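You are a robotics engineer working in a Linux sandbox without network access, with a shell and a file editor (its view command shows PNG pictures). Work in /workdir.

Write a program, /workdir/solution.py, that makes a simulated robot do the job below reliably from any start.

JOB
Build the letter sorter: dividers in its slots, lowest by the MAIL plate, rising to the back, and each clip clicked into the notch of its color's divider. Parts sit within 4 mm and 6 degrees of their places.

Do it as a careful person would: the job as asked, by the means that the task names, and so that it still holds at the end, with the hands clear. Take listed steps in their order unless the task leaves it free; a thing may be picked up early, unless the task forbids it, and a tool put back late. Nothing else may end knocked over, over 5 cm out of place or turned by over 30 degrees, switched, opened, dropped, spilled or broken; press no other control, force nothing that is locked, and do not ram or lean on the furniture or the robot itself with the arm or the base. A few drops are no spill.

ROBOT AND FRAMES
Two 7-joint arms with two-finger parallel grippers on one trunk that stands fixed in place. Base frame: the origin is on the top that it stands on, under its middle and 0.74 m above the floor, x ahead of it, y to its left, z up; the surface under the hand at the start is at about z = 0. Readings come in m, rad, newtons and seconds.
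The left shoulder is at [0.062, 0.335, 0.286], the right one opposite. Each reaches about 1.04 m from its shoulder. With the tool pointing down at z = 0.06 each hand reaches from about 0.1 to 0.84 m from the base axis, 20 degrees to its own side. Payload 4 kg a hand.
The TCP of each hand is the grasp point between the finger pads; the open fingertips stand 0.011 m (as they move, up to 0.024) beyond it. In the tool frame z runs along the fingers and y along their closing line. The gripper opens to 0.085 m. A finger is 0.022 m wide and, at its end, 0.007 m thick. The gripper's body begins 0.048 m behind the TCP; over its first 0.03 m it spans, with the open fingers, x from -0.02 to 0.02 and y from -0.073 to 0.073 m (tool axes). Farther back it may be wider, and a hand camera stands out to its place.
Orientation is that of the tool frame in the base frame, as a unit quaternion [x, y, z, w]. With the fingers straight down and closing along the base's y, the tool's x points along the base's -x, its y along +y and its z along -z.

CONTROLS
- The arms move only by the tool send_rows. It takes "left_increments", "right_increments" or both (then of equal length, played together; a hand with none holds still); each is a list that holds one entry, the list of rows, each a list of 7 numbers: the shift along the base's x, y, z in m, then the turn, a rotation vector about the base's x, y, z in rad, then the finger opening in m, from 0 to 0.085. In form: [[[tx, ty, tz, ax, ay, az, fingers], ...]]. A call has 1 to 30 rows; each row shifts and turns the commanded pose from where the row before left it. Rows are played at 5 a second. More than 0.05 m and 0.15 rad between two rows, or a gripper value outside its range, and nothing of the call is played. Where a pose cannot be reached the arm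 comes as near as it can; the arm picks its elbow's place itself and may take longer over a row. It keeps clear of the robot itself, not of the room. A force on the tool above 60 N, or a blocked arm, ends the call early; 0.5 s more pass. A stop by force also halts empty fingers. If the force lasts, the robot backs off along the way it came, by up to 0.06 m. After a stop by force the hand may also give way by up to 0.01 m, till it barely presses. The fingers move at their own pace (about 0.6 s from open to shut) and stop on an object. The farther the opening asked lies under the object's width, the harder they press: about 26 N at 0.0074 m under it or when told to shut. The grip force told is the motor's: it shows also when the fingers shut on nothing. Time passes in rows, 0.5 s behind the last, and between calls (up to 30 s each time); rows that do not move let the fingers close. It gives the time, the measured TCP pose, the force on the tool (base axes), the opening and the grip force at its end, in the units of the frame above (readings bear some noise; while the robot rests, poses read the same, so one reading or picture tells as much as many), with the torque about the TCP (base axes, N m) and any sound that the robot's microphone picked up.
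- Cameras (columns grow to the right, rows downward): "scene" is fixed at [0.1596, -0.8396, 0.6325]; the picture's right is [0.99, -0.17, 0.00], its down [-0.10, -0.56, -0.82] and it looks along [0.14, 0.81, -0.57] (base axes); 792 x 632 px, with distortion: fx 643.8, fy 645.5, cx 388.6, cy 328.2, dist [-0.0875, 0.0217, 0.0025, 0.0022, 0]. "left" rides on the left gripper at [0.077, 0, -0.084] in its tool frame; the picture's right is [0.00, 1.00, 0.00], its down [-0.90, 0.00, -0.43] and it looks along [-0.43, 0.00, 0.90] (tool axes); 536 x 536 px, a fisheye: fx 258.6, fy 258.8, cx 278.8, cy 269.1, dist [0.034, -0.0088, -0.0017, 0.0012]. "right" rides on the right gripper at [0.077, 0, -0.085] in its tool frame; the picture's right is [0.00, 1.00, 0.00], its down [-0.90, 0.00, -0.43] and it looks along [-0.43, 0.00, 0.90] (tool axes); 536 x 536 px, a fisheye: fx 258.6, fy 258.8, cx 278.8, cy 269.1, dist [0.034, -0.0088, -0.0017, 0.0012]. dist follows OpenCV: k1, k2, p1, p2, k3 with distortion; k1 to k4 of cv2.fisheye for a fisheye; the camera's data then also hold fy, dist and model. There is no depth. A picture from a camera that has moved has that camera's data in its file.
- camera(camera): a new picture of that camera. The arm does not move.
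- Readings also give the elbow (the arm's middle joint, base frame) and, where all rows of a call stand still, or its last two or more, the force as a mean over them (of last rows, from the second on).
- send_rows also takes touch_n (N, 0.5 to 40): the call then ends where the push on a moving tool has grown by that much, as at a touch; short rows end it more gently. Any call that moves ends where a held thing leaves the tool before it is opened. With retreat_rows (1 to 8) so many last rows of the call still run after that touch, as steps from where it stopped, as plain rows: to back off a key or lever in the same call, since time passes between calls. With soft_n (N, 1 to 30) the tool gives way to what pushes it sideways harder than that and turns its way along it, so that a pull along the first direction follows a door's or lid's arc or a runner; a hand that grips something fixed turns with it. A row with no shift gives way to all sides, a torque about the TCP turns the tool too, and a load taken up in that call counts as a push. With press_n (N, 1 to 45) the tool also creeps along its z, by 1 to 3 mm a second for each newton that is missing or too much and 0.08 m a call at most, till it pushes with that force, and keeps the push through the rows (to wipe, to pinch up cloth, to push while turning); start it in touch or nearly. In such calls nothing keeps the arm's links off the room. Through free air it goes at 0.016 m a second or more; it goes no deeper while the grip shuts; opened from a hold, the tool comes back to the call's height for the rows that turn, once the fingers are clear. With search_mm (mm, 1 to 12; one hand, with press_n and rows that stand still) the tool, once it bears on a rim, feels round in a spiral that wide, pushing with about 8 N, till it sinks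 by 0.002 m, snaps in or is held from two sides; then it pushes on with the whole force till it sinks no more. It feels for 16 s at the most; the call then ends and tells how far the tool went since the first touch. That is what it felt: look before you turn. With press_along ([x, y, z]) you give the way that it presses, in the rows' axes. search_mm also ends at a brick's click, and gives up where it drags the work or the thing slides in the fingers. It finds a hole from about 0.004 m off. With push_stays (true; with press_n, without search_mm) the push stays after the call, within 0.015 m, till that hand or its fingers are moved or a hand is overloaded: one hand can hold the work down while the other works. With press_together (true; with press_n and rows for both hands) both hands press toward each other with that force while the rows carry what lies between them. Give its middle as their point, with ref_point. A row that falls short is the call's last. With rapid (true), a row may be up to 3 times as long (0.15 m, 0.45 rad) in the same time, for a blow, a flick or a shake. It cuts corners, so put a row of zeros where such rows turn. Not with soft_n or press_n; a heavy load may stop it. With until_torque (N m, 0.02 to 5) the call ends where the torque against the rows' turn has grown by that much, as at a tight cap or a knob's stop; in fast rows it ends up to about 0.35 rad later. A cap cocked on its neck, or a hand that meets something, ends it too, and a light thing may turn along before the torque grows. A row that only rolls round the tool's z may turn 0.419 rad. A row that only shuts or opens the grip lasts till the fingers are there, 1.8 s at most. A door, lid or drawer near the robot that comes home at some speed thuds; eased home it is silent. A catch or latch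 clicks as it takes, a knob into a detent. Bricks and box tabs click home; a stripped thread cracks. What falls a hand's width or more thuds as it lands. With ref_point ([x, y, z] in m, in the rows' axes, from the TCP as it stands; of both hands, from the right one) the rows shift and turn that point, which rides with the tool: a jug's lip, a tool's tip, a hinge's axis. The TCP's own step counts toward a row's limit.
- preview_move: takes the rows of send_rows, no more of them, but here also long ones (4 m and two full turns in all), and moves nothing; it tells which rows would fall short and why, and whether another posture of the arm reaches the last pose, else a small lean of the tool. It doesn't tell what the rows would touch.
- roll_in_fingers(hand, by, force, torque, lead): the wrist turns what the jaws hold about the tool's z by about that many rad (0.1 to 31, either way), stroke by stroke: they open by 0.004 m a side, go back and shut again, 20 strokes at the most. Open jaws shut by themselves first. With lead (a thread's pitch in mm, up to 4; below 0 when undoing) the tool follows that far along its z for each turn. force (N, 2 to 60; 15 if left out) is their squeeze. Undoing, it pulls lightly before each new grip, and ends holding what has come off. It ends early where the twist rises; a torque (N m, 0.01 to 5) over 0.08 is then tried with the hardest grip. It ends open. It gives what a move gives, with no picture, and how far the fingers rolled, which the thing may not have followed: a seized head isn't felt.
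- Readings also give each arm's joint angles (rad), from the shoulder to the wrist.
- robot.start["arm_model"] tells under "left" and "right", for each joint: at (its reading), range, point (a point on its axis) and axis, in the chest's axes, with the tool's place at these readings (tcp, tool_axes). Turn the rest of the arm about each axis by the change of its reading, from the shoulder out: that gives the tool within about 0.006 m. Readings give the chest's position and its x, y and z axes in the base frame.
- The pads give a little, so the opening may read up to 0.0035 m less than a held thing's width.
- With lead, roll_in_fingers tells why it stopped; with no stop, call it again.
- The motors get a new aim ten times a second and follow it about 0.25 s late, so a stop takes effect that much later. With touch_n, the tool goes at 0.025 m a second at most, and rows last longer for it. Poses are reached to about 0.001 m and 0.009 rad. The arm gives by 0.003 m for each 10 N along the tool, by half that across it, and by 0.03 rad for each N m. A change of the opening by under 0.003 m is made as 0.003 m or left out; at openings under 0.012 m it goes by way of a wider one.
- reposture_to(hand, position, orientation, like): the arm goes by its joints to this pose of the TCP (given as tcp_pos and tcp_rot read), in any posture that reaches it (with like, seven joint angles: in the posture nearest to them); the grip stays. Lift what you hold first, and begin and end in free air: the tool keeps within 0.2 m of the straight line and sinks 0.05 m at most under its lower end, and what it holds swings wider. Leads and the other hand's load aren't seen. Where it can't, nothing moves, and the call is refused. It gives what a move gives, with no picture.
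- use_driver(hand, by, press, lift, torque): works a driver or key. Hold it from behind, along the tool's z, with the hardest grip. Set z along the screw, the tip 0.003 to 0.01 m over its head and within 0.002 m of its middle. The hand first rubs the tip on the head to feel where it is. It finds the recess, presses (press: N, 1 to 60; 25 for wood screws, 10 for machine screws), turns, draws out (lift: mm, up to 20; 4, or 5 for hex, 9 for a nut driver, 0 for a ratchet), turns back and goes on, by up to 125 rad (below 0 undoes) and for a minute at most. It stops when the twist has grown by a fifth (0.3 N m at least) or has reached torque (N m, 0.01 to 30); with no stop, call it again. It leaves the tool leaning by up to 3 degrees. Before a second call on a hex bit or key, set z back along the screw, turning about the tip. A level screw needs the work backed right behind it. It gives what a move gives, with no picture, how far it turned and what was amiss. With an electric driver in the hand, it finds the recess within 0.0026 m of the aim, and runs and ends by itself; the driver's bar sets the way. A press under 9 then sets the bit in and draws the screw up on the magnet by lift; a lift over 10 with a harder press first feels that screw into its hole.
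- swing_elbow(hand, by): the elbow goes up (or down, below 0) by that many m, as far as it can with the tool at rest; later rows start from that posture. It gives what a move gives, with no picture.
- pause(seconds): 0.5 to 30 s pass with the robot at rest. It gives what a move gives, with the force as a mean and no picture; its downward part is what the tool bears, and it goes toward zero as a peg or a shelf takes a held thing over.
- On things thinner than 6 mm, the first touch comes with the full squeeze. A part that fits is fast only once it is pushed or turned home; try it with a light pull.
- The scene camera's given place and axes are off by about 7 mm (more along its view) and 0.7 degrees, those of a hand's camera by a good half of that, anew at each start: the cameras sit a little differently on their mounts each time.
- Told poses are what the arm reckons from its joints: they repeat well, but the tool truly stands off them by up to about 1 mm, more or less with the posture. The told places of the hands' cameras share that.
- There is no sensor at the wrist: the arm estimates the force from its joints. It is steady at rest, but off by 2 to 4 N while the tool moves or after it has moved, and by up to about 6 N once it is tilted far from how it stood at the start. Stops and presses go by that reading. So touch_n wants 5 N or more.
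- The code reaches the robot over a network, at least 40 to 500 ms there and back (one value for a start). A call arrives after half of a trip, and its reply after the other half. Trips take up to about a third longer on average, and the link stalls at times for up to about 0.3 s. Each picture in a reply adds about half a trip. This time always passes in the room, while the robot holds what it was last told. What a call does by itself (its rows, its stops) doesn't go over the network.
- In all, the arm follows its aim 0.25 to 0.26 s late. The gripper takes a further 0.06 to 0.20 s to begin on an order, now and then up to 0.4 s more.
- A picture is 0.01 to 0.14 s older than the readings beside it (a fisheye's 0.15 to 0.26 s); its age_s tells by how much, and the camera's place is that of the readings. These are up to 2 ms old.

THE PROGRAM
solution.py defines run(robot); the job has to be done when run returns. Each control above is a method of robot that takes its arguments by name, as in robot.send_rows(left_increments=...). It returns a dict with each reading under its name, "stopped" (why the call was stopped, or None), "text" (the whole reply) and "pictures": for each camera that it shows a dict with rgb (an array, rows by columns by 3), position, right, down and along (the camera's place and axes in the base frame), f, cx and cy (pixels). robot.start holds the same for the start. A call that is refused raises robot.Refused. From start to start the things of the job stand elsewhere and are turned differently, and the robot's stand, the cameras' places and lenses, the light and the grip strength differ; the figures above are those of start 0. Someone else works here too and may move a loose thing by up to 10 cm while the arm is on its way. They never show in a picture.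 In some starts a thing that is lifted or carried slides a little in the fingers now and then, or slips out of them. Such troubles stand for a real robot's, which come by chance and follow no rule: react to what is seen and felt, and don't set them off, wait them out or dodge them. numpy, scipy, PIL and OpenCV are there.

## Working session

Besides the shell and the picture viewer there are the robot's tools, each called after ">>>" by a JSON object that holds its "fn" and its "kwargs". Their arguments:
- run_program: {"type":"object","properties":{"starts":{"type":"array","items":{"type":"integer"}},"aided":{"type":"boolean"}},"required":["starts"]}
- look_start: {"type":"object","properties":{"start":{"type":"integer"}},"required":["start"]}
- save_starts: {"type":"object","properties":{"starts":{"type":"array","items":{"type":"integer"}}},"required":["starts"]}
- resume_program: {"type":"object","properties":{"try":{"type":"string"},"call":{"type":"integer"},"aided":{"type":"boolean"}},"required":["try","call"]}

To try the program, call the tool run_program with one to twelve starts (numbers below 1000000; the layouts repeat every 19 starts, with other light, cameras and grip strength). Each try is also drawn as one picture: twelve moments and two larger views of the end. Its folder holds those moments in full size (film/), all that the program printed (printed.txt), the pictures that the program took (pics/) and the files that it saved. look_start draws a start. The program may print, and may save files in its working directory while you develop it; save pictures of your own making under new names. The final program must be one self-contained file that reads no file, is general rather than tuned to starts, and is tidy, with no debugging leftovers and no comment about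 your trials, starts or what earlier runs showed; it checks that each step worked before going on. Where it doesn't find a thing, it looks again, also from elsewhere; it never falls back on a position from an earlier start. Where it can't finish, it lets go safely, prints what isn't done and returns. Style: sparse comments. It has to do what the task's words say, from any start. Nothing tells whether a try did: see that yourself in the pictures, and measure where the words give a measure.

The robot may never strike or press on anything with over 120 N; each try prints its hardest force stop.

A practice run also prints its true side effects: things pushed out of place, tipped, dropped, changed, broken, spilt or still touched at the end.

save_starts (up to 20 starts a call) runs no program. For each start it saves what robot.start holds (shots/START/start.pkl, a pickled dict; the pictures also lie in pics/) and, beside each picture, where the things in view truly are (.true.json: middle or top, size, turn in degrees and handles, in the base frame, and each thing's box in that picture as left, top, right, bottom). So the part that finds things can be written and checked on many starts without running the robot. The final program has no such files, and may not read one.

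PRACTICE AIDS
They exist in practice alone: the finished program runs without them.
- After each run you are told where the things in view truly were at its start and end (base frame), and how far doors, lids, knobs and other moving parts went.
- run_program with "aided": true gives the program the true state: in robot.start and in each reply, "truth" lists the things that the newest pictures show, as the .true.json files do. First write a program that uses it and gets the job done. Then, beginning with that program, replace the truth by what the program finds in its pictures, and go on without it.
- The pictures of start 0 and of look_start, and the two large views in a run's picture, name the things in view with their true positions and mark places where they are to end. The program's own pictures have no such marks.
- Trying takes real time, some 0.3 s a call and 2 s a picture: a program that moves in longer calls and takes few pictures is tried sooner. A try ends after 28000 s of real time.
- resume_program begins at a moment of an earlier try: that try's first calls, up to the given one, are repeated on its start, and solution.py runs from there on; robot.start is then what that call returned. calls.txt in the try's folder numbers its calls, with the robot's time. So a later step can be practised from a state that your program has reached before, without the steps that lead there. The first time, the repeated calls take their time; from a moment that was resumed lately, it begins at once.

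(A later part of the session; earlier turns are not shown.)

>>> {"fn": "run_program", "kwargs": {"starts": [32,34,36,37,38,40,45,49]}}

```text
start 32: the program ran to its end; ended at 1314 s after 638 calls; force stops 0; side effects: none; picture: runs/032_start32/film.png
truly, at the start (base frame, m): red striped divider middle [0.225, -0.005, 0.038], turned -91.0 degrees; yellow striped divider middle [0.205, 0.404, 0.046], turned -91.0 degrees; green striped divider middle [0.265, 0.402, 0.054], turned -91.0 degrees; blue striped divider middle [0.285, -0.006, 0.062], turned -91.0 degrees; red label clip middle [0.344, -0.14, 0.007], turned -134.0 degrees; yellow label clip middle [0.212, -0.345, 0.007], turned -111.0 degrees; green label clip middle [0.284, -0.226, 0.007], turned 92.0 degrees; blue label clip middle [0.26, -0.141, 0.007], turned -137.0 degrees; teal marker cap middle [0.447, -0.228, 0.117], turned -164.0 degrees; button of the rear black pen middle [0.467, -0.234, 0.121], slid to -0.0 (shut 0.0, open 0.006); green highlighter cap middle [0.411, -0.245, 0.107], turned -163.0 degrees; button of the front black pen middle [0.402, -0.279, 0.127], slid to -0.0 (shut 0.0, open 0.006); folded receipt middle [0.598, 0.261, 0.022], turned 0.0 degrees; water bill envelope middle [0.596, 0.255, 0.021], turned 1.0 degrees; folded reminder middle [0.608, 0.26, 0.025], turned -1.0 degrees; button of the blue pen middle [0.473, -0.274, 0.121], slid to -0.0 (shut 0.0, open 0.006)
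truly, at the end (base frame, m): red striped divider middle [0.22, 0.189, 0.042], turned -90.0 degrees; yellow striped divider middle [0.248, 0.19, 0.05], turned -90.0 degrees; green striped divider middle [0.276, 0.19, 0.058], turned -90.0 degrees; blue striped divider middle [0.304, 0.19, 0.066], turned -90.0 degrees; red label clip middle [0.22, 0.189, 0.069], turned -90.0 degrees; yellow label clip middle [0.248, 0.19, 0.085], turned -90.0 degrees; green label clip middle [0.276, 0.19, 0.101], turned -91.0 degrees; blue label clip middle [0.304, 0.19, 0.117], turned 89.0 degrees; rose quartz stone middle [0.399, 0.607, 0.063], turned -85.0 degrees; shredder switch middle [0.16, -0.883, 0.352], slid to 0.0 (shut 0.0, open 0.036); note sheet middle [0.38, 0.437, 0.0], its own corners [[0.331, 0.513, 0.0], [0.291, 0.421, 0.0], [0.428, 0.361, 0.0], [0.469, 0.452, 0.0]], 100% lying open; paper shredder middle [0.235, -0.9, 0.173], turned -90.0 degrees; divider holder middle [0.236, 0.403, 0.01], turned -91.0 degrees; navy box lid middle [0.326, 0.666, 0.019], turned -92.0 degrees; near louvred closet door middle [0.595, 0.829, 0.281], turned to -0.0 degrees (shut 0.0, open 75.0); labelled envelope middle [0.517, 0.627, 0.001], turned -99.0 degrees
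truly, parts that move: button of the rear black pen slides from 0 (shut) to 6 (open) mm: -0 at the start, -0 to -0 on the way, -0 at the end; button of the front black pen slides from 0 (shut) to 6 (open) mm: -0 at the start, -0 to -0 on the way, -0 at the end; button of the blue pen slides from 0 (shut) to 6 (open) mm: -0 at the start, -0 to -0 on the way, -0 at the end; button of the side black pen slides from 0 (shut) to 6 (open) mm: -0 at the start, -0 to -0 on the way, -0 at the end; near louvred closet door turns from 0 (shut) to 75 (open) degrees: -0 at the start, -0 to -0 on the way, -0 at the end; shredder switch slides from 0 (shut) to 36 (open) mm: 0 at the start, 0 to 0 on the way, 0 at the end
Looking again: the yellow clip is not where it was.
The letter sorter is built.
cpu 105 MB 535

start 34: the program ran to its end; ended at 1056 s after 580 calls; force stops 0; side effects: none; picture: runs/032_start34/film.png
truly, at the start (base frame, m): red striped divider middle [0.221, -0.172, 0.038], turned -90.0 degrees; yellow striped divider middle [0.215, 0.255, 0.046], turned -90.0 degrees; green striped divider middle [0.275, 0.255, 0.054], turned -90.0 degrees; blue striped divider middle [0.281, -0.172, 0.062], turned -90.0 degrees; red label clip middle [0.341, -0.259, 0.007], turned 159.0 degrees; yellow label clip middle [0.219, -0.366, 0.007], turned 69.0 degrees; green label clip middle [0.282, -0.34, 0.007], turned 92.0 degrees; blue label clip middle [0.216, -0.305, 0.007], turned -28.0 degrees; teal marker cap middle [0.447, -0.378, 0.117], turned -164.0 degrees; button of the rear black pen middle [0.467, -0.384, 0.121], slid to -0.0 (shut 0.0, open 0.006); green highlighter cap middle [0.411, -0.395, 0.107], turned -163.0 degrees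; button of the front black pen middle [0.402, -0.429, 0.127], slid to -0.0 (shut 0.0, open 0.006); stapled clinic bill middle [0.565, 0.093, 0.002], turned 76.0 degrees; water bill envelope middle [0.596, 0.105, 0.021], turned 1.0 degrees; folded receipt middle [0.598, 0.111, 0.022], turned 0.0 degrees; gas bill envelope middle [0.608, 0.088, 0.019], turned 2.0 degrees
truly, at the end (base frame, m): red striped divider middle [0.22, 0.04, 0.042], turned -90.0 degrees; yellow striped divider middle [0.248, 0.04, 0.05], turned -90.0 degrees; green striped divider middle [0.276, 0.04, 0.058], turned -90.0 degrees; blue striped divider middle [0.304, 0.04, 0.066], turned -90.0 degrees; red label clip middle [0.22, 0.04, 0.069], turned 90.0 degrees; yellow label clip middle [0.248, 0.04, 0.085], turned -90.0 degrees; green label clip middle [0.276, 0.04, 0.101], turned 90.0 degrees; blue label clip middle [0.304, 0.04, 0.117], turned -90.0 degrees; near louvred closet door middle [0.595, 0.679, 0.281], turned to -0.0 degrees (shut 0.0, open 75.0); rose quartz stone middle [0.399, 0.457, 0.063], turned -85.0 degrees; button of the front black pen middle [0.402, -0.429, 0.127], slid to -0.0 (shut 0.0, open 0.006); button of the side black pen middle [0.447, -0.447, 0.12], slid to -0.0 (shut 0.0, open 0.006); dried starfish middle [0.334, 0.544, 0.043], turned -42.0 degrees; navy box lid middle [0.326, 0.516, 0.019], turned -92.0 degrees; button of the blue pen middle [0.473, -0.424, 0.121], slid to -0.0 (shut 0.0, open 0.006); green highlighter cap middle [0.411, -0.395, 0.107], turned -163.0 degrees
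truly, parts that move: button of the rear black pen slides from 0 (shut) to 6 (open) mm: -0 at the start, -0 to -0 on the way, -0 at the end; button of the front black pen slides from 0 (shut) to 6 (open) mm: -0 at the start, -0 to -0 on the way, -0 at the end; button of the blue pen slides from 0 (shut) to 6 (open) mm: -0 at the start, -0 to -0 on the way, -0 at the end; button of the side black pen slides from 0 (shut) to 6 (open) mm: -0 at the start, -0 to -0 on the way, -0 at the end; near louvred closet door turns from 0 (shut) to 75 (open) degrees: -0 at the start, -0 to -0 on the way, -0 at the end
The letter sorter is built.
cpu 97 MB 509

start 36: the program ran to its end; ended at 1041 s after 517 calls; force stops 0; side effects: none; picture: runs/032_start36/film.png
truly, at the start (base frame, m): red striped divider middle [0.286, -0.182, 0.038], turned -88.0 degrees; yellow striped divider middle [0.206, 0.268, 0.046], turned -94.0 degrees; green striped divider middle [0.266, 0.263, 0.054], turned -94.0 degrees; blue striped divider middle [0.346, -0.18, 0.062], turned -88.0 degrees; red label clip middle [0.361, -0.401, 0.007], turned 91.0 degrees; yellow label clip middle [0.307, -0.396, 0.013], turned -98.0 degrees; green label clip middle [0.361, -0.488, 0.007], turned 34.0 degrees; blue label clip middle [0.314, -0.324, 0.013], turned -114.0 degrees; button of the front black pen middle [0.402, -0.429, 0.127], slid to -0.0 (shut 0.0, open 0.006); button of the side black pen middle [0.447, -0.447, 0.12], slid to -0.0 (shut 0.0, open 0.006); button of the blue pen middle [0.473, -0.424, 0.121], slid to -0.0 (shut 0.0, open 0.006); button of the rear black pen middle [0.467, -0.384, 0.121], slid to -0.0 (shut 0.0, open 0.006); teal marker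 cap middle [0.447, -0.378, 0.117], turned -164.0 degrees; green highlighter cap middle [0.411, -0.395, 0.107], turned -163.0 degrees; blue pen middle [0.437, -0.422, 0.061], turned 152.0 degrees; black pen middle [0.419, -0.404, 0.063], turned 170.0 degrees
truly, at the end (base frame, m): red striped divider middle [0.22, 0.039, 0.042], turned -90.0 degrees; yellow striped divider middle [0.248, 0.04, 0.05], turned -90.0 degrees; green striped divider middle [0.276, 0.039, 0.058], turned -90.0 degrees; blue striped divider middle [0.304, 0.039, 0.066], turned -90.0 degrees; red label clip middle [0.22, 0.039, 0.069], turned 89.0 degrees; yellow label clip middle [0.248, 0.04, 0.085], turned -90.0 degrees; green label clip middle [0.276, 0.039, 0.101], turned -90.0 degrees; blue label clip middle [0.304, 0.039, 0.117], turned -90.0 degrees; near louvred closet door middle [0.595, 0.679, 0.281], turned to -0.0 degrees (shut 0.0, open 75.0); rose quartz stone middle [0.399, 0.457, 0.063], turned -85.0 degrees; button of the front black pen middle [0.402, -0.429, 0.127], slid to -0.0 (shut 0.0, open 0.006); button of the side black pen middle [0.447, -0.447, 0.12], slid to -0.0 (shut 0.0, open 0.006); dried starfish middle [0.334, 0.544, 0.043], turned -42.0 degrees; navy box lid middle [0.326, 0.516, 0.019], turned -92.0 degrees; button of the blue pen middle [0.473, -0.424, 0.121], slid to -0.0 (shut 0.0, open 0.006); green highlighter cap middle [0.411, -0.395, 0.107], turned -163.0 degrees
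truly, parts that move: button of the front black pen slides from 0 (shut) to 6 (open) mm: -0 at the start, -0 to -0 on the way, -0 at the end; button of the side black pen slides from 0 (shut) to 6 (open) mm: -0 at the start, -0 to -0 on the way, -0 at the end; button of the blue pen slides from 0 (shut) to 6 (open) mm: -0 at the start, -0 to -0 on the way, -0 at the end; button of the rear black pen slides from 0 (shut) to 6 (open) mm: -0 at the start, -0 to -0 on the way, -0 at the end; near louvred closet door turns from 0 (shut) to 75 (open) degrees: -0 at the start, -0 to -0 on the way, -0 at the end
The letter sorter is built.
cpu 85 MB 504

start 37: the program ran to its end; ended at 1892 s after 624 calls; force stops 0; side effects: none; picture: runs/032_start37/film.png
truly, at the start (base frame, m): red striped divider middle [0.218, -0.12, 0.038], turned -77.0 degrees; yellow striped divider middle [0.206, 0.295, 0.046], turned -84.0 degrees; green striped divider middle [0.265, 0.301, 0.054], turned -84.0 degrees; blue striped divider middle [0.277, -0.106, 0.062], turned -77.0 degrees; red label clip middle [0.343, -0.149, 0.007], turned 97.0 degrees; yellow label clip middle [0.216, -0.372, 0.013], turned -107.0 degrees; green label clip middle [0.294, -0.34, 0.007], turned -31.0 degrees; blue label clip middle [0.285, -0.245, 0.007], turned -171.0 degrees; button of the rear black pen middle [0.467, -0.334, 0.121], slid to -0.0 (shut 0.0, open 0.006); teal marker cap middle [0.447, -0.328, 0.117], turned -164.0 degrees; button of the blue pen middle [0.473, -0.374, 0.121], slid to -0.0 (shut 0.0, open 0.006); button of the front black pen middle [0.402, -0.379, 0.127], slid to -0.0 (shut 0.0, open 0.006); green highlighter cap middle [0.411,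 -0.345, 0.107], turned -163.0 degrees; button of the side black pen middle [0.447, -0.397, 0.12], slid to -0.0 (shut 0.0, open 0.006); black pen middle [0.419, -0.354, 0.063], turned 170.0 degrees; black pen middle [0.447, -0.364, 0.06], turned 144.0 degrees
truly, at the end (base frame, m): red striped divider middle [0.22, 0.087, 0.051], turned -90.0 degrees; yellow striped divider middle [0.205, 0.305, 0.046], turned -85.0 degrees; green striped divider middle [0.265, 0.309, 0.054], turned -85.0 degrees; blue striped divider middle [0.277, -0.106, 0.062], turned -77.0 degrees; red label clip middle [0.343, -0.149, 0.007], turned 97.0 degrees; yellow label clip middle [0.216, -0.372, 0.013], turned -107.0 degrees; green label clip middle [0.294, -0.34, 0.007], turned -31.0 degrees; blue label clip middle [0.285, -0.245, 0.007], turned -171.0 degrees; rose quartz stone middle [0.399, 0.507, 0.063], turned -85.0 degrees; near louvred closet door middle [0.595, 0.729, 0.281], turned to -0.0 degrees (shut 0.0, open 75.0); dried starfish middle [0.334, 0.594, 0.043], turned -42.0 degrees; navy box lid middle [0.326, 0.566, 0.019], turned -92.0 degrees; button of the side black pen middle [0.447, -0.397, 0.12], slid to -0.0 (shut 0.0, open 0.006); button of the front black pen middle [0.402, -0.379, 0.127], slid to -0.0 (shut 0.0, open 0.006); note sheet middle [0.38, 0.337, 0.0], its own corners [[0.331, 0.413, 0.0], [0.291, 0.321, 0.0], [0.428, 0.261, 0.0], [0.469, 0.352, 0.0]], 100% lying open; button of the blue pen middle [0.473, -0.374, 0.121], slid to -0.0 (shut 0.0, open 0.006)
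truly, parts that move: button of the rear black pen slides from 0 (shut) to 6 (open) mm: -0 at the start, -0 to -0 on the way, -0 at the end; button of the blue pen slides from 0 (shut) to 6 (open) mm: -0 at the start, -0 to -0 on the way, -0 at the end; button of the front black pen slides from 0 (shut) to 6 (open) mm: -0 at the start, -0 to -0 on the way, -0 at the end; button of the side black pen slides from 0 (shut) to 6 (open) mm: -0 at the start, -0 to -0 on the way, -0 at the end; near louvred closet door turns from 0 (shut) to 75 (open) degrees: -0 at the start, -0 to -0 on the way, -0 at the end
Looking again: the yellow divider is not where it was.
Looking again: the right hand met something on its way.
Looking again: the right hand met something on its way.
Looking again: the right hand met something on its way.
Looking again: the right hand met something on its way.
Looking again: the right hand met something on its way.
Looking again: the yellow divider is not where it was.
Looking again: the right hand met something on its way.
Looking again: the right hand met something on its way.
Looking again: the right hand met something on its way.
Looking again: the right hand met something on its way.
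Not done: the yellow divider is not in its slot; the green divider is not in its slot; the blue divider is not in its slot; the red clip is not clicked on; the yellow clip is not clicked on; the green clip is not clicked on; the blue clip is not clicked on.
cpu 805 MB 510

start 38: the program ran to its end; ended at 1368 s after 642 calls; force stops 0; side effects: none; picture: runs/032_start38/film.png
truly, at the start (base frame, m): red striped divider middle [0.203, -0.107, 0.038], turned -102.0 degrees; yellow striped divider middle [0.165, 0.323, 0.046], turned -89.0 degrees; green striped divider middle [0.225, 0.324, 0.054], turned -89.0 degrees; blue striped divider middle [0.261, -0.12, 0.062], turned -102.0 degrees; red label clip middle [0.252, -0.286, 0.007], turned 34.0 degrees; yellow label clip middle [0.171, -0.353, 0.007], turned 90.0 degrees; green label clip middle [0.25, -0.398, 0.007], turned 123.0 degrees; blue label clip middle [0.196, -0.269, 0.007], turned -107.0 degrees; button of the front black pen middle [0.352, -0.379, 0.127], slid to -0.0 (shut 0.0, open 0.006); button of the blue pen middle [0.423, -0.374, 0.121], slid to -0.0 (shut 0.0, open 0.006); button of the side black pen middle [0.397, -0.397, 0.12], slid to -0.0 (shut 0.0, open 0.006); button of the rear black pen middle [0.417, -0.334, 0.121], slid to -0.0 (shut 0.0, open 0.006); teal marker cap middle [0.397, -0.328, 0.117], turned -164.0 degrees; green highlighter cap middle [0.361, -0.345, 0.107], turned -163.0 degrees; black pen middle [0.369, -0.354, 0.063], turned 170.0 degrees; blue pen middle [0.387, -0.372, 0.061], turned 152.0 degrees
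truly, at the end (base frame, m): red striped divider middle [0.17, 0.089, 0.042], turned -90.0 degrees; yellow striped divider middle [0.198, 0.09, 0.05], turned -90.0 degrees; green striped divider middle [0.226, 0.089, 0.058], turned -90.0 degrees; blue striped divider middle [0.254, 0.09, 0.066], turned -90.0 degrees; red label clip middle [0.17, 0.089, 0.069], turned 90.0 degrees; yellow label clip middle [0.198, 0.09, 0.085], turned 90.0 degrees; green label clip middle [0.226, 0.089, 0.101], turned 90.0 degrees; blue label clip middle [0.254, 0.09, 0.117], turned 90.0 degrees; near louvred closet door middle [0.545, 0.729, 0.281], turned to -0.0 degrees (shut 0.0, open 75.0); rose quartz stone middle [0.349, 0.507, 0.063], turned -85.0 degrees; button of the side black pen middle [0.397, -0.397, 0.12], slid to -0.0 (shut 0.0, open 0.006); button of the front black pen middle [0.352, -0.379, 0.127], slid to -0.0 (shut 0.0, open 0.006); labelled envelope middle [0.467, 0.527, 0.001], turned -99.0 degrees; button of the blue pen middle [0.423, -0.374, 0.121], slid to -0.0 (shut 0.0, open 0.006); black pen middle [0.575, 0.53, 0.029], turned -66.0 degrees; dried starfish middle [0.284, 0.594, 0.043], turned -42.0 degrees
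truly, parts that move: button of the front black pen slides from 0 (shut) to 6 (open) mm: -0 at the start, -0 to -0 on the way, -0 at the end; button of the blue pen slides from 0 (shut) to 6 (open) mm: -0 at the start, -0 to -0 on the way, -0 at the end; button of the side black pen slides from 0 (shut) to 6 (open) mm: -0 at the start, -0 to -0 on the way, -0 at the end; button of the rear black pen slides from 0 (shut) to 6 (open) mm: -0 at the start, -0 to -0 on the way, -0 at the end; near louvred closet door turns from 0 (shut) to 75 (open) degrees: -0 at the start, -0 to -0 on the way, -0 at the end; top pages of the notebook turns from 0 (shut) to 178 (open) degrees: -0 at the start, -0 to -0 on the way, -0 at the end; closet side desk drawer slides from 0 (shut) to 300 (open) mm: 0 at the start, 0 to 0 on the way, 0 at the end
Looking again: the fingers did not close on the yellow clip.
The letter sorter is built.
cpu 113 MB 537

start 40: the program ran to its end; ended at 1376 s after 617 calls; force stops 0; side effects: none; picture: runs/032_start40/film.png
truly, at the start (base frame, m): red striped divider middle [0.181, -0.005, 0.038], turned -106.0 degrees; yellow striped divider middle [0.157, 0.392, 0.046], turned -86.0 degrees; green striped divider middle [0.217, 0.396, 0.054], turned -86.0 degrees; blue striped divider middle [0.239, -0.022, 0.062], turned -106.0 degrees; red label clip middle [0.277, -0.174, 0.007], turned 69.0 degrees; yellow label clip middle [0.163, -0.338, 0.007], turned 173.0 degrees; green label clip middle [0.281, -0.295, 0.007], turned 115.0 degrees; blue label clip middle [0.221, -0.141, 0.007], turned 10.0 degrees; button of the rear black pen middle [0.417, -0.234, 0.121], slid to -0.0 (shut 0.0, open 0.006);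 teal marker cap middle [0.397, -0.228, 0.117], turned -164.0 degrees; button of the blue pen middle [0.423, -0.274, 0.121], slid to -0.0 (shut 0.0, open 0.006); green highlighter cap middle [0.361, -0.245, 0.107], turned -163.0 degrees; button of the front black pen middle [0.352, -0.279, 0.127], slid to -0.0 (shut 0.0, open 0.006); button of the side black pen middle [0.397, -0.297, 0.12], slid to -0.0 (shut 0.0, open 0.006); phone bill envelope middle [0.559, 0.296, 0.017], turned -3.0 degrees; folded reminder middle [0.558, 0.26, 0.025], turned -1.0 degrees
truly, at the end (base frame, m): red striped divider middle [0.17, 0.19, 0.042], turned -90.0 degrees; yellow striped divider middle [0.198, 0.19, 0.05], turned 90.0 degrees; green striped divider middle [0.226, 0.19, 0.058], turned -90.0 degrees; blue striped divider middle [0.254, 0.19, 0.066], turned -90.0 degrees; red label clip middle [0.17, 0.19, 0.069], turned -91.0 degrees; yellow label clip middle [0.198, 0.19, 0.085], turned -90.0 degrees; green label clip middle [0.226, 0.19, 0.101], turned 89.0 degrees; blue label clip middle [0.254, 0.19, 0.117], turned -90.0 degrees; rose quartz stone middle [0.348, 0.607, 0.063], turned -85.0 degrees; note sheet middle [0.33, 0.437, 0.0], its own corners [[0.281, 0.513, 0.0], [0.241, 0.421, 0.0], [0.378, 0.361, 0.0], [0.419, 0.453, 0.0]], 100% lying open; near louvred closet door middle [0.545, 0.829, 0.281], turned to -0.0 degrees (shut 0.0, open 75.0); paper shredder middle [0.185, -0.9, 0.173], turned -90.0 degrees; shredder switch middle [0.11, -0.883, 0.352], slid to 0.0 (shut 0.0, open 0.036); phone bill envelope middle [0.559, 0.296, 0.017], turned -3.0 degrees; labelled envelope middle [0.467, 0.627, 0.001], turned -99.0 degrees; rent notice envelope middle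 [0.557, 0.284, 0.015], turned 0.0 degrees
truly, parts that move: button of the rear black pen slides from 0 (shut) to 6 (open) mm: -0 at the start, -0 to -0 on the way, -0 at the end; button of the blue pen slides from 0 (shut) to 6 (open) mm: -0 at the start, -0 to -0 on the way, -0 at the end; button of the front black pen slides from 0 (shut) to 6 (open) mm: -0 at the start, -0 to -0 on the way, -0 at the end; button of the side black pen slides from 0 (shut) to 6 (open) mm: -0 at the start, -0 to -0 on the way, -0 at the end; near louvred closet door turns from 0 (shut) to 75 (open) degrees: -0 at the start, -0 to -0 on the way, -0 at the end; shredder switch slides from 0 (shut) to 36 (open) mm: 0 at the start, 0 to 0 on the way, 0 at the end
Looking again: the yellow clip is not where it was.
The letter sorter is built.
cpu 113 MB 536

start 45: the program ran to its end; ended at 1080 s after 553 calls; force stops 0; side effects: none; picture: runs/032_start45/film.png
truly, at the start (base frame, m): red striped divider middle [0.163, -0.037, 0.038], turned -90.0 degrees; yellow striped divider middle [0.163, 0.393, 0.046], turned -92.0 degrees; green striped divider middle [0.222, 0.391, 0.054], turned -92.0 degrees; blue striped divider middle [0.223, -0.037, 0.062], turned -90.0 degrees; red label clip middle [0.28, -0.073, 0.007], turned 16.0 degrees; yellow label clip middle [0.176, -0.203, 0.007], turned 178.0 degrees; green label clip middle [0.28, -0.141, 0.007], turned 89.0 degrees; blue label clip middle [0.206, -0.156, 0.007], turned -176.0 degrees; button of the rear black pen middle [0.417, -0.234, 0.121], slid to -0.0 (shut 0.0, open 0.006); teal marker cap middle [0.397, -0.228, 0.117], turned -164.0 degrees; button of the blue pen middle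 [0.423, -0.274, 0.121], slid to -0.0 (shut 0.0, open 0.006); green highlighter cap middle [0.361, -0.245, 0.107], turned -163.0 degrees; button of the front black pen middle [0.352, -0.279, 0.127], slid to -0.0 (shut 0.0, open 0.006); button of the side black pen middle [0.397, -0.297, 0.12], slid to -0.0 (shut 0.0, open 0.006); bank notice envelope middle [0.491, -0.008, 0.02], turned 179.0 degrees; black pen middle [0.397, -0.264, 0.06], turned 144.0 degrees
truly, at the end (base frame, m): red striped divider middle [0.17, 0.19, 0.042], turned -90.0 degrees; yellow striped divider middle [0.198, 0.19, 0.05], turned 90.0 degrees; green striped divider middle [0.226, 0.19, 0.058], turned -90.0 degrees; blue striped divider middle [0.254, 0.19, 0.066], turned -90.0 degrees; red label clip middle [0.17, 0.19, 0.069], turned -89.0 degrees; yellow label clip middle [0.198, 0.19, 0.085], turned 89.0 degrees; green label clip middle [0.226, 0.19, 0.101], turned 90.0 degrees; blue label clip middle [0.254, 0.19, 0.117], turned 90.0 degrees; rose quartz stone middle [0.348, 0.607, 0.063], turned -85.0 degrees; note sheet middle [0.33, 0.437, 0.0], its own corners [[0.281, 0.513, 0.0], [0.241, 0.421, 0.0], [0.378, 0.361, 0.0], [0.419, 0.453, 0.0]], 100% lying open; near louvred closet door middle [0.545, 0.829, 0.281], turned to -0.0 degrees (shut 0.0, open 75.0); paper shredder middle [0.185, -0.9, 0.173], turned -90.0 degrees; shredder switch middle [0.11, -0.883, 0.352], slid to 0.0 (shut 0.0, open 0.036); phone bill envelope middle [0.559, 0.296, 0.017], turned -3.0 degrees; labelled envelope middle [0.467, 0.627, 0.001], turned -99.0 degrees; rent notice envelope middle [0.557, 0.284, 0.015], turned 0.0 degrees
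truly, parts that move: button of the rear black pen slides from 0 (shut) to 6 (open) mm: -0 at the start, -0 to -0 on the way, -0 at the end; button of the blue pen slides from 0 (shut) to 6 (open) mm: -0 at the start, -0 to -0 on the way, -0 at the end; button of the front black pen slides from 0 (shut) to 6 (open) mm: -0 at the start, -0 to -0 on the way, -0 at the end; button of the side black pen slides from 0 (shut) to 6 (open) mm: -0 at the start, -0 to -0 on the way, -0 at the end; near louvred closet door turns from 0 (shut) to 75 (open) degrees: -0 at the start, -0 to -0 on the way, -0 at the end; shredder switch slides from 0 (shut) to 36 (open) mm: 0 at the start, 0 to 0 on the way, 0 at the end
The letter sorter is built.
cpu 86 MB 504

start 49: the program ran to its end; ended at 1301 s after 602 calls; force stops 0; side effects: none; picture: runs/032_start49/film.png
truly, at the start (base frame, m): red striped divider middle [0.162, -0.039, 0.038], turned -87.0 degrees; yellow striped divider middle [0.156, 0.444, 0.046], turned -88.0 degrees; green striped divider middle [0.215, 0.447, 0.054], turned -88.0 degrees; blue striped divider middle [0.222, -0.036, 0.062], turned -87.0 degrees; red label clip middle [0.287, -0.024, 0.007], turned -26.0 degrees; yellow label clip middle [0.175, -0.325, 0.007], turned 59.0 degrees; green label clip middle [0.226, -0.16, 0.007], turned -129.0 degrees; blue label clip middle [0.277, -0.15, 0.013], turned -108.0 degrees; rose quartz stone middle [0.348, 0.607, 0.063], turned -85.0 degrees; teal marker cap middle [0.397, -0.228, 0.117], turned -164.0 degrees; button of the rear black pen middle [0.417, -0.234, 0.121], slid to -0.0 (shut 0.0, open 0.006); bank notice envelope middle [0.491, -0.008, 0.02], turned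 179.0 degrees; note sheet middle [0.33, 0.437, 0.0], its own corners [[0.281, 0.513, 0.0], [0.241, 0.421, 0.0], [0.378, 0.361, 0.0], [0.419, 0.453, 0.0]], 100% lying open; stapled course notes middle [0.473, 0.02, 0.005], turned -88.0 degrees; green highlighter cap middle [0.361, -0.245, 0.107], turned -163.0 degrees; stapled loan statement middle [0.485, 0.034, 0.005], turned -92.0 degrees
truly, at the end (base frame, m): red striped divider middle [0.171, 0.19, 0.042], turned -90.0 degrees; yellow striped divider middle [0.199, 0.19, 0.05], turned 90.0 degrees; green striped divider middle [0.227, 0.19, 0.058], turned 90.0 degrees; blue striped divider middle [0.255, 0.19, 0.066], turned -90.0 degrees; red label clip middle [0.171, 0.19, 0.069], turned 90.0 degrees; yellow label clip middle [0.199, 0.19, 0.085], turned 90.0 degrees; green label clip middle [0.227, 0.19, 0.101], turned -90.0 degrees; blue label clip middle [0.255, 0.19, 0.117], turned -90.0 degrees; rose quartz stone middle [0.348, 0.607, 0.063], turned -85.0 degrees; note sheet middle [0.33, 0.437, 0.0], its own corners [[0.281, 0.513, 0.0], [0.241, 0.421, 0.0], [0.378, 0.361, 0.0], [0.419, 0.453, 0.0]], 100% lying open; paper shredder middle [0.185, -0.9, 0.173], turned -90.0 degrees; near louvred closet door middle [0.545, 0.829, 0.281], turned to -0.0 degrees (shut 0.0, open 75.0); shredder switch middle [0.11, -0.883, 0.352], slid to 0.0 (shut 0.0, open 0.036); phone bill envelope middle [0.559, 0.296, 0.017], turned -3.0 degrees; labelled envelope middle [0.467, 0.627, 0.001], turned -99.0 degrees; rent notice envelope middle [0.557, 0.284, 0.015], turned 0.0 degrees
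truly, parts that move: button of the rear black pen slides from 0 (shut) to 6 (open) mm: -0 at the start, -0 to -0 on the way, -0 at the end; button of the side black pen slides from 0 (shut) to 6 (open) mm: -0 at the start, -0 to -0 on the way, -0 at the end; button of the front black pen slides from 0 (shut) to 6 (open) mm: -0 at the start, -0 to -0 on the way, -0 at the end; button of the blue pen slides from 0 (shut) to 6 (open) mm: -0 at the start, -0 to -0 on the way, -0 at the end; near louvred closet door turns from 0 (shut) to 75 (open) degrees: -0 at the start, -0 to -0 on the way, -0 at the end; shredder switch slides from 0 (shut) to 36 (open) mm: 0 at the start, 0 to 0 on the way, 0 at the end
Looking again: the green clip slipped out of the fingers.
The letter sorter is built.
cpu 104 MB 484
```

```bash
cd /workdir && grep -v "other posture\|clip  \[" runs/032_start37/trace.txt | cut -c1-190 | head -150
```

```text
   160 calibrated views..16 [[-16.65, 3.36, 4.11, -0.2, 3.3, -6.28], [2.97, -2.23, -11.77, -0.56, 0.3, -0.16]] [-1. -0. -0.]
   160 surveyed cpu 57 views..16 corr [[-16.7, 3.4, 4.1, -0.2, 3.3, -6.3], [3.0, -2.2, -11.8, -0.6, 0.3, -0.2]]
        base  [261.7  89.6  -0.3] yaw -89.8 up [-0. -0.  1.] []
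        red divider 0.065 [ 205.6 -126.4   71.9] yaw 111.4 up [-0.  0.  1.] []
        yellow divider 0.081 [206.3 294.6  87. ] yaw 97.1 up [-0.  0.  1.] []
        green divider 0.097 [263.6 300.4 102.8] yaw 96.0 up [ 0. -0.  1.] []
        blue divider 0.113 [ 267.5 -111.   119.9] yaw 109.9 up [-0. -0.  1.] []
   160 seat_divider red divider
       plans 333 cpu 1.9 [(0.45, 'left', [0.0, 0.0, 3.0], 0, [0.22, 0.09, 0.07])]
      fit#0 [17] red divider 0.92 [-0.5, -13.4, 0.0, -0.0, 0.0, -8.1]
      fit#1 [17] red divider 0.92 [-0.1, -13.5, 0.0, -0.0, 0.0, -8.1]
      fit#2 [18] red divider 0.83 [0.0, 0.3, 0.0, 0.0, 0.0, -0.2]
      fit#3 [18] red divider 0.84 [0.0, 0.3, 0.0, 0.0, 0.0, -0.2]
       settle [-0.2, -0.1, 0.1, 0.1, -0.1, -0.3]
       settle [0.3, -0.1, -0.1, 0.1, -0.1, 0.2]
       shut to 0.0 reads 4.0 [-0.1, -1.1, 0.5]
       grip left 0.004 37.0 [-0.1, -1.1, 0.5]
   216 insert left red divider
       low way True z [183. 219. 219.] n 19
      fit#4 [19, 20] base 0.54 [-0.8, -0.5, 1.3, 0.0, -0.0, -0.1]
      fit#5 [19, 20] base 0.53 [0.0, -0.1, 0.6, 0.0, 0.0, 0.1]
      fit#6 [19, 20] red divider 0.51 [9.3, 0.0, -22.1, 0.0, -6.8, 0.0]
      fit#7 [19, 20] red divider 0.74 [8.9, -0.0, -12.7, 0.0, -7.5, -0.0]
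       held [-9.0, -0.0, 26.0, 0.0, 172.6, -0.0] corr [4.2, -2.24, -11.75, -0.56, 0.02, -0.22]
      fit#8 [19, 20] base 0.61 [0.0, -0.3, 0.4, 0.0, 0.0, -0.1]
      fit#9 [19, 20] base 0.60 [0.0, -0.0, 0.2, 0.0, 0.0, 0.0]
       settle [0.2, -0.9, 0.7, 0.1, 0.3, 0.2]
       feel 23.4 of 23.0 off [0.4, 0.8, -6.5] 
      fit#10 [21, 22] red divider 0.80 [2.1, -0.0, 0.0, 0.0, 0.2, 0.0]
       in slot True
   266 seat_divider yellow divider
       plans 241 cpu 1.9 [(0.42, 'right', [-4.0, 0.0, -5.0], 10, [0.25, 0.09, 0.09])]
      fit#11 [23] yellow divider 0.27 [-0.0, -0.1, -0.0, -0.0, -0.0, 0.8]
      fit#12 [23] yellow divider 0.35 [0.3, 11.0, -0.0, 0.0, -0.0, -4.5]
Looking again: the yellow divider is not where it was.
   283 back_off 
   379 surveyed cpu 70 views..34 corr [[-16.7, 3.4, 4.1, -0.2, 3.3, -6.3], [4.2, -2.2, -11.8, -0.6, 0.0, -0.2]]
        base  [262.4  89.5   0.3] yaw -89.9 up [-0.  0.  1.] ['red divider']
        red divider 0.065 [220.3  89.3  74.2] yaw 90.2 up [ 0. -0.  1.] []
        yellow divider 0.081 [205.3 293.5  85.5] yaw 95.7 up [0.02 0.02 1.  ] []
        green divider 0.097 [264.2 300.8 102.9] yaw 95.9 up [ 0. -0.  1.] []
        blue divider 0.113 [ 273.6 -110.5  122.2] yaw 109.7 up [-0.   -0.01  1.  ] []
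   379 seat_divider yellow divider
       plans 247 cpu 1.7 [(0.41, 'right', [-4.0, 0.0, -5.0], 11, [0.25, 0.09, 0.09])]
      fit#13 [35] yellow divider 0.23 [0.1, 3.0, -0.0, 0.0, -0.0, -4.1]
      fit#14 [35] yellow divider 0.73 [0.4, 11.8, 0.0, 0.0, -0.0, 6.2]
      fit#15 [36] yellow divider 0.43 [0.0, 2.6, -0.0, -0.0, -0.0, -0.5]
      fit#16 [36] yellow divider 0.42 [0.1, 2.9, -0.0, -0.0, -0.0, -0.7]
       settle [-0.0, -0.1, 0.5, -0.2, 0.2, -0.1]
Looking again: the right hand met something on its way.
   436 back_off 
   551 surveyed cpu 64 views..47 corr [[-16.7, 3.4, 4.1, -0.2, 3.3, -6.3], [4.2, -2.2, -11.8, -0.6, 0.0, -0.2]]
        base  [262.1  89.5  -0.2] yaw -89.6 up [-0. -0.  1.] ['red divider']
        red divider 0.065 [220.2  89.1  73.9] yaw 90.4 up [0. 0. 1.] []
        yellow divider 0.081 [204.6 295.8  83.6] yaw -84.1 up [-0.03 -0.02  1.  ] []
        green divider 0.097 [263.7 301.3 102.6] yaw 96.0 up [ 0. -0.  1.] []
        blue divider 0.113 [ 277.8 -107.8  118.7] yaw 103.2 up [ 0. -0.  1.] []
   551 seat_divider yellow divider
       plans 252 cpu 1.6 [(0.49, 'right', [4.0, 0.0, -5.0], 12, [0.25, 0.09, 0.09])]
      fit#17 [48] yellow divider 0.21 [0.1, 10.0, -0.0, -0.0, 0.0, -2.9]
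      fit#18 [48] yellow divider 0.66 [-0.1, 21.0, 0.0, 0.0, -0.0, 5.6]
      fit#19 [49] yellow divider 0.44 [-0.3, -4.5, 0.0, 0.0, 0.0, -0.3]
      fit#20 [49] yellow divider 0.48 [-0.4, -4.5, 0.0, 0.0, 0.0, -0.5]
       settle [-0.5, -0.2, -0.5, -0.1, -0.3, -0.1]
Looking again: the right hand met something on its way.
   611 back_off 
   707 surveyed cpu 63 views..60 corr [[-16.7, 3.4, 4.1, -0.2, 3.3, -6.3], [4.2, -2.2, -11.8, -0.6, 0.0, -0.2]]
        base  [261.8  89.4  -1. ] yaw -89.7 up [-0.  0.  1.] ['red divider']
        red divider 0.065 [219.3  89.   73. ] yaw 90.4 up [ 0. -0.  1.] []
        yellow divider 0.081 [204.3 297.5  84.9] yaw -83.9 up [-0.01 -0.03  1.  ] []
        green divider 0.097 [263.7 300.7 103.1] yaw 95.9 up [0. 0. 1.] []
        blue divider 0.113 [ 263.1 -110.9  120.3] yaw 114.0 up [ 0. -0.  1.] []
   707 seat_divider yellow divider
       plans 238 cpu 1.6 [(0.89, 'right', [4.0, 0.0, -5.0], 11, [0.25, 0.09, 0.09])]
      fit#21 [61] yellow divider 0.23 [-0.2, -4.3, -0.0, -0.0, 0.0, -4.8]
      fit#22 [61] yellow divider 0.83 [-0.0, -11.1, 0.0, -0.0, 0.0, 5.9]
      fit#23 [62] yellow divider 0.31 [-0.0, -1.6, -0.0, 0.0, -0.0, -0.4]
      fit#24 [62] yellow divider 0.42 [0.0, -3.1, -0.0, 0.0, 0.0, -1.6]
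       settle [0.1, 0.2, -0.1, -0.2, 0.0, 0.0]
Looking again: the right hand met something on its way.
   762 back_off 
   868 surveyed cpu 73 views..73 corr [[-16.7, 3.4, 4.1, -0.2, 3.3, -6.3], [4.2, -2.2, -11.8, -0.6, 0.0, -0.2]]
        base  [262.5  89.8   0.1] yaw -89.8 up [-0. -0.  1.] ['red divider']
        red divider 0.065 [220.5  89.5  74.2] yaw 90.2 up [0. 0. 1.] []
        yellow divider 0.081 [204.6 297.4  86.9] yaw 95.9 up [-0.  0.  1.] []
        green divider 0.097 [264.  302.9 102.6] yaw 96.0 up [ 0. -0.  1.] []
   868 seat_divider yellow divider
       plans 268 cpu 1.6 [(0.94, 'right', [-4.0, 0.0, 3.0], 10, [0.25, 0.09, 0.09])]
      fit#25 [74] yellow divider 0.17 [0.0, 0.2, -0.0, 0.0, -0.0, -1.0]
      fit#26 [74] yellow divider 0.73 [0.2, 11.7, 0.0, -0.0, -0.0, 6.2]
      fit#27 [75] yellow divider 0.58 [-0.2, 3.2, -0.0, -0.0, 0.0, -0.3]
      fit#28 [75] yellow divider 0.57 [-0.2, 3.2, -0.0, -0.0, 0.0, -0.4]
       settle [-0.0, 0.1, 0.1, -0.2, 0.0, 0.2]
Looking again: the right hand met something on its way.
   922 back_off 
  1022 surveyed cpu 76 views..86 corr [[-16.7, 3.4, 4.1, -0.2, 3.3, -6.3], [4.2, -2.2, -11.8, -0.6, 0.0, -0.2]]
        base  [262.2  89.5  -0.3] yaw -89.6 up [-0. -0.  1.] ['red divider']
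        red divider 0.065 [220.4  89.1  73.8] yaw 90.4 up [0. 0. 1.] []
        yellow divider 0.081 [204.4 298.9  86.9] yaw 95.9 up [0. 0. 1.] []
        green divider 0.097 [263.9 303.1 102.7] yaw 95.8 up [ 0.   -0.01  1.  ] []
        blue divider 0.113 [ 273.5 -118.2  121.7] yaw 109.7 up [-0.  0.  1.] []
  1022 seat_divider yellow divider
       plans 227 cpu 1.7 [(2.24, 'right', [-4.0, 0.0, -5.0], 10, [0.25, 0.09, 0.09])]
      fit#29 [87] yellow divider 0.30 [0.2, 4.4, -0.0, -0.0, -0.0, -4.2]
      fit#30 [87] yellow divider 0.75 [0.2, 11.4, 0.0, -0.0, -0.0, 6.3]
      fit#31 [88] yellow divider 0.52 [-0.3, 3.3, -0.0, -0.0, 0.0, -0.3]
      fit#32 [88] yellow divider 0.53 [-0.3, 3.3, -0.0, -0.0, 0.0, -0.3]
       settle [0.4, -0.3, 0.1, 0.1, -0.0, -0.1]
Looking again: the right hand met something on its way.
  1079 back_off 
  1175 surveyed cpu 82 views..99 corr [[-16.7, 3.4, 4.1, -0.2, 3.3, -6.3], [4.2, -2.2, -11.8, -0.6, 0.0, -0.2]]
        base  [262.2  89.3  -0.6] yaw -89.8 up [-0.  0.  1.] ['red divider']
        red divider 0.065 [220.   89.   73.4] yaw 90.2 up [ 0. -0.  1.] []
        yellow divider 0.081 [205.8 298.3  84.9] yaw 95.8 up [0.01 0.04 1.  ] []
        green divider 0.097 [264.  303.5 102.8] yaw 95.9 up [0. 0. 1.] []
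        blue divider 0.113 [ 273.3 -110.1  122.3] yaw 109.8 up [-0. -0.  1.] []
  1175 seat_divider yellow divider
       plans 248 cpu 1.9 [(2.83, 'right', [0.0, 0.0, -5.0], 2, [0.25, 0.09, 0.09])]
      fit#33 [100] yellow divider 0.62 [0.1, -6.5, -0.0, -0.0, 0.0, 6.3]
      fit#34 [100] yellow divider 0.56 [0.5, -15.8, 0.0, -0.0, 0.0, 6.4]
      fit#35 [101] yellow divider 0.00 [-0.0, 0.0, 0.0, -0.0, 0.0, 0.0]
      fit#36 [101] yellow divider 0.32 [-0.1, -10.5, 0.0, -0.0, -0.0, -1.8]
Looking again: the yellow divider is not where it was.
  1227 back_off 
  1345 surveyed cpu 80 views..112 corr [[-16.7, 3.4, 4.1, -0.2, 3.3, -6.3], [4.2, -2.2, -11.8, -0.6, 0.0, -0.2]]
        base  [261.9  89.5  -0.2] yaw -89.6 up [-0. -0.  1.] ['red divider']
        red divider 0.065 [220.   89.1  73.9] yaw 90.4 up [0. 0. 1.] []
        yellow divider 0.081 [204.  299.1  84.2] yaw -84.1 up [-0.01 -0.02  1.  ] []
        green divider 0.097 [263.3 303.7 102.5] yaw 95.9 up [ 0. -0.  1.] []
        blue divider 0.113 [ 277.7 -107.8  118.4] yaw 103.2 up [-0. -0.  1.] []
  1345 seat_divider yellow divider
       plans 239 cpu 1.9 [(2.18, 'right', [4.0, 0.0, 3.0], 11, [0.25, 0.09, 0.09])]
      fit#37 [113] yellow divider 0.38 [0.0, -0.5, 0.0, -0.0, 0.0, -5.9]
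      fit#38 [113] yellow divider 0.75 [0.0, -10.6, 0.0, -0.0, 0.0, 5.7]
      fit#39 [114] yellow divider 0.51 [-0.0, -3.1, -0.0, 0.0, 0.0, -0.4]
      fit#40 [114] yellow divider 0.53 [-0.1, -3.1, -0.0, 0.0, 0.0, -0.5]
       settle [0.9, -0.5, -0.3, -0.2, 0.2, 0.2]
Looking again: the right hand met something on its way.
  1404 back_off 
  1498 surveyed cpu 73 views..125 corr [[-16.7, 3.4, 4.1, -0.2, 3.3, -6.3], [4.2, -2.2, -11.8, -0.6, 0.0, -0.2]]
        base  [261.9  89.2  -0.7] yaw -89.7 up [-0.  0.  1.] ['red divider']
        red divider 0.065 [219.5  88.9  73.3] yaw 90.4 up [ 0. -0.  1.] []
        yellow divider 0.081 [204.6 300.1  85.3] yaw -84.1 up [-0.   -0.02  1.  ] []
        green divider 0.097 [263.6 303.5 103.3] yaw 95.6 up [-0.  0.  1.] []
        blue divider 0.113 [ 263.1 -110.8  120.5] yaw 114.0 up [ 0. -0.  1.] []
  1498 seat_divider yellow divider
       plans 230 cpu 1.6 [(2.32, 'right', [-16.0, 0.0, -5.0], 10, [0.25, 0.09, 0.09])]
      fit#41 [126] yellow divider 0.10 [0.1, 8.5, -0.0, 0.0, 0.0, -0.7]
      fit#42 [126] yellow divider 0.58 [0.1, 22.1, 0.0, 0.0, -0.0, 5.5]
      fit#43 [127] yellow divider 0.44 [0.6, -3.7, 0.0, 0.0, -0.0, -0.1]
```

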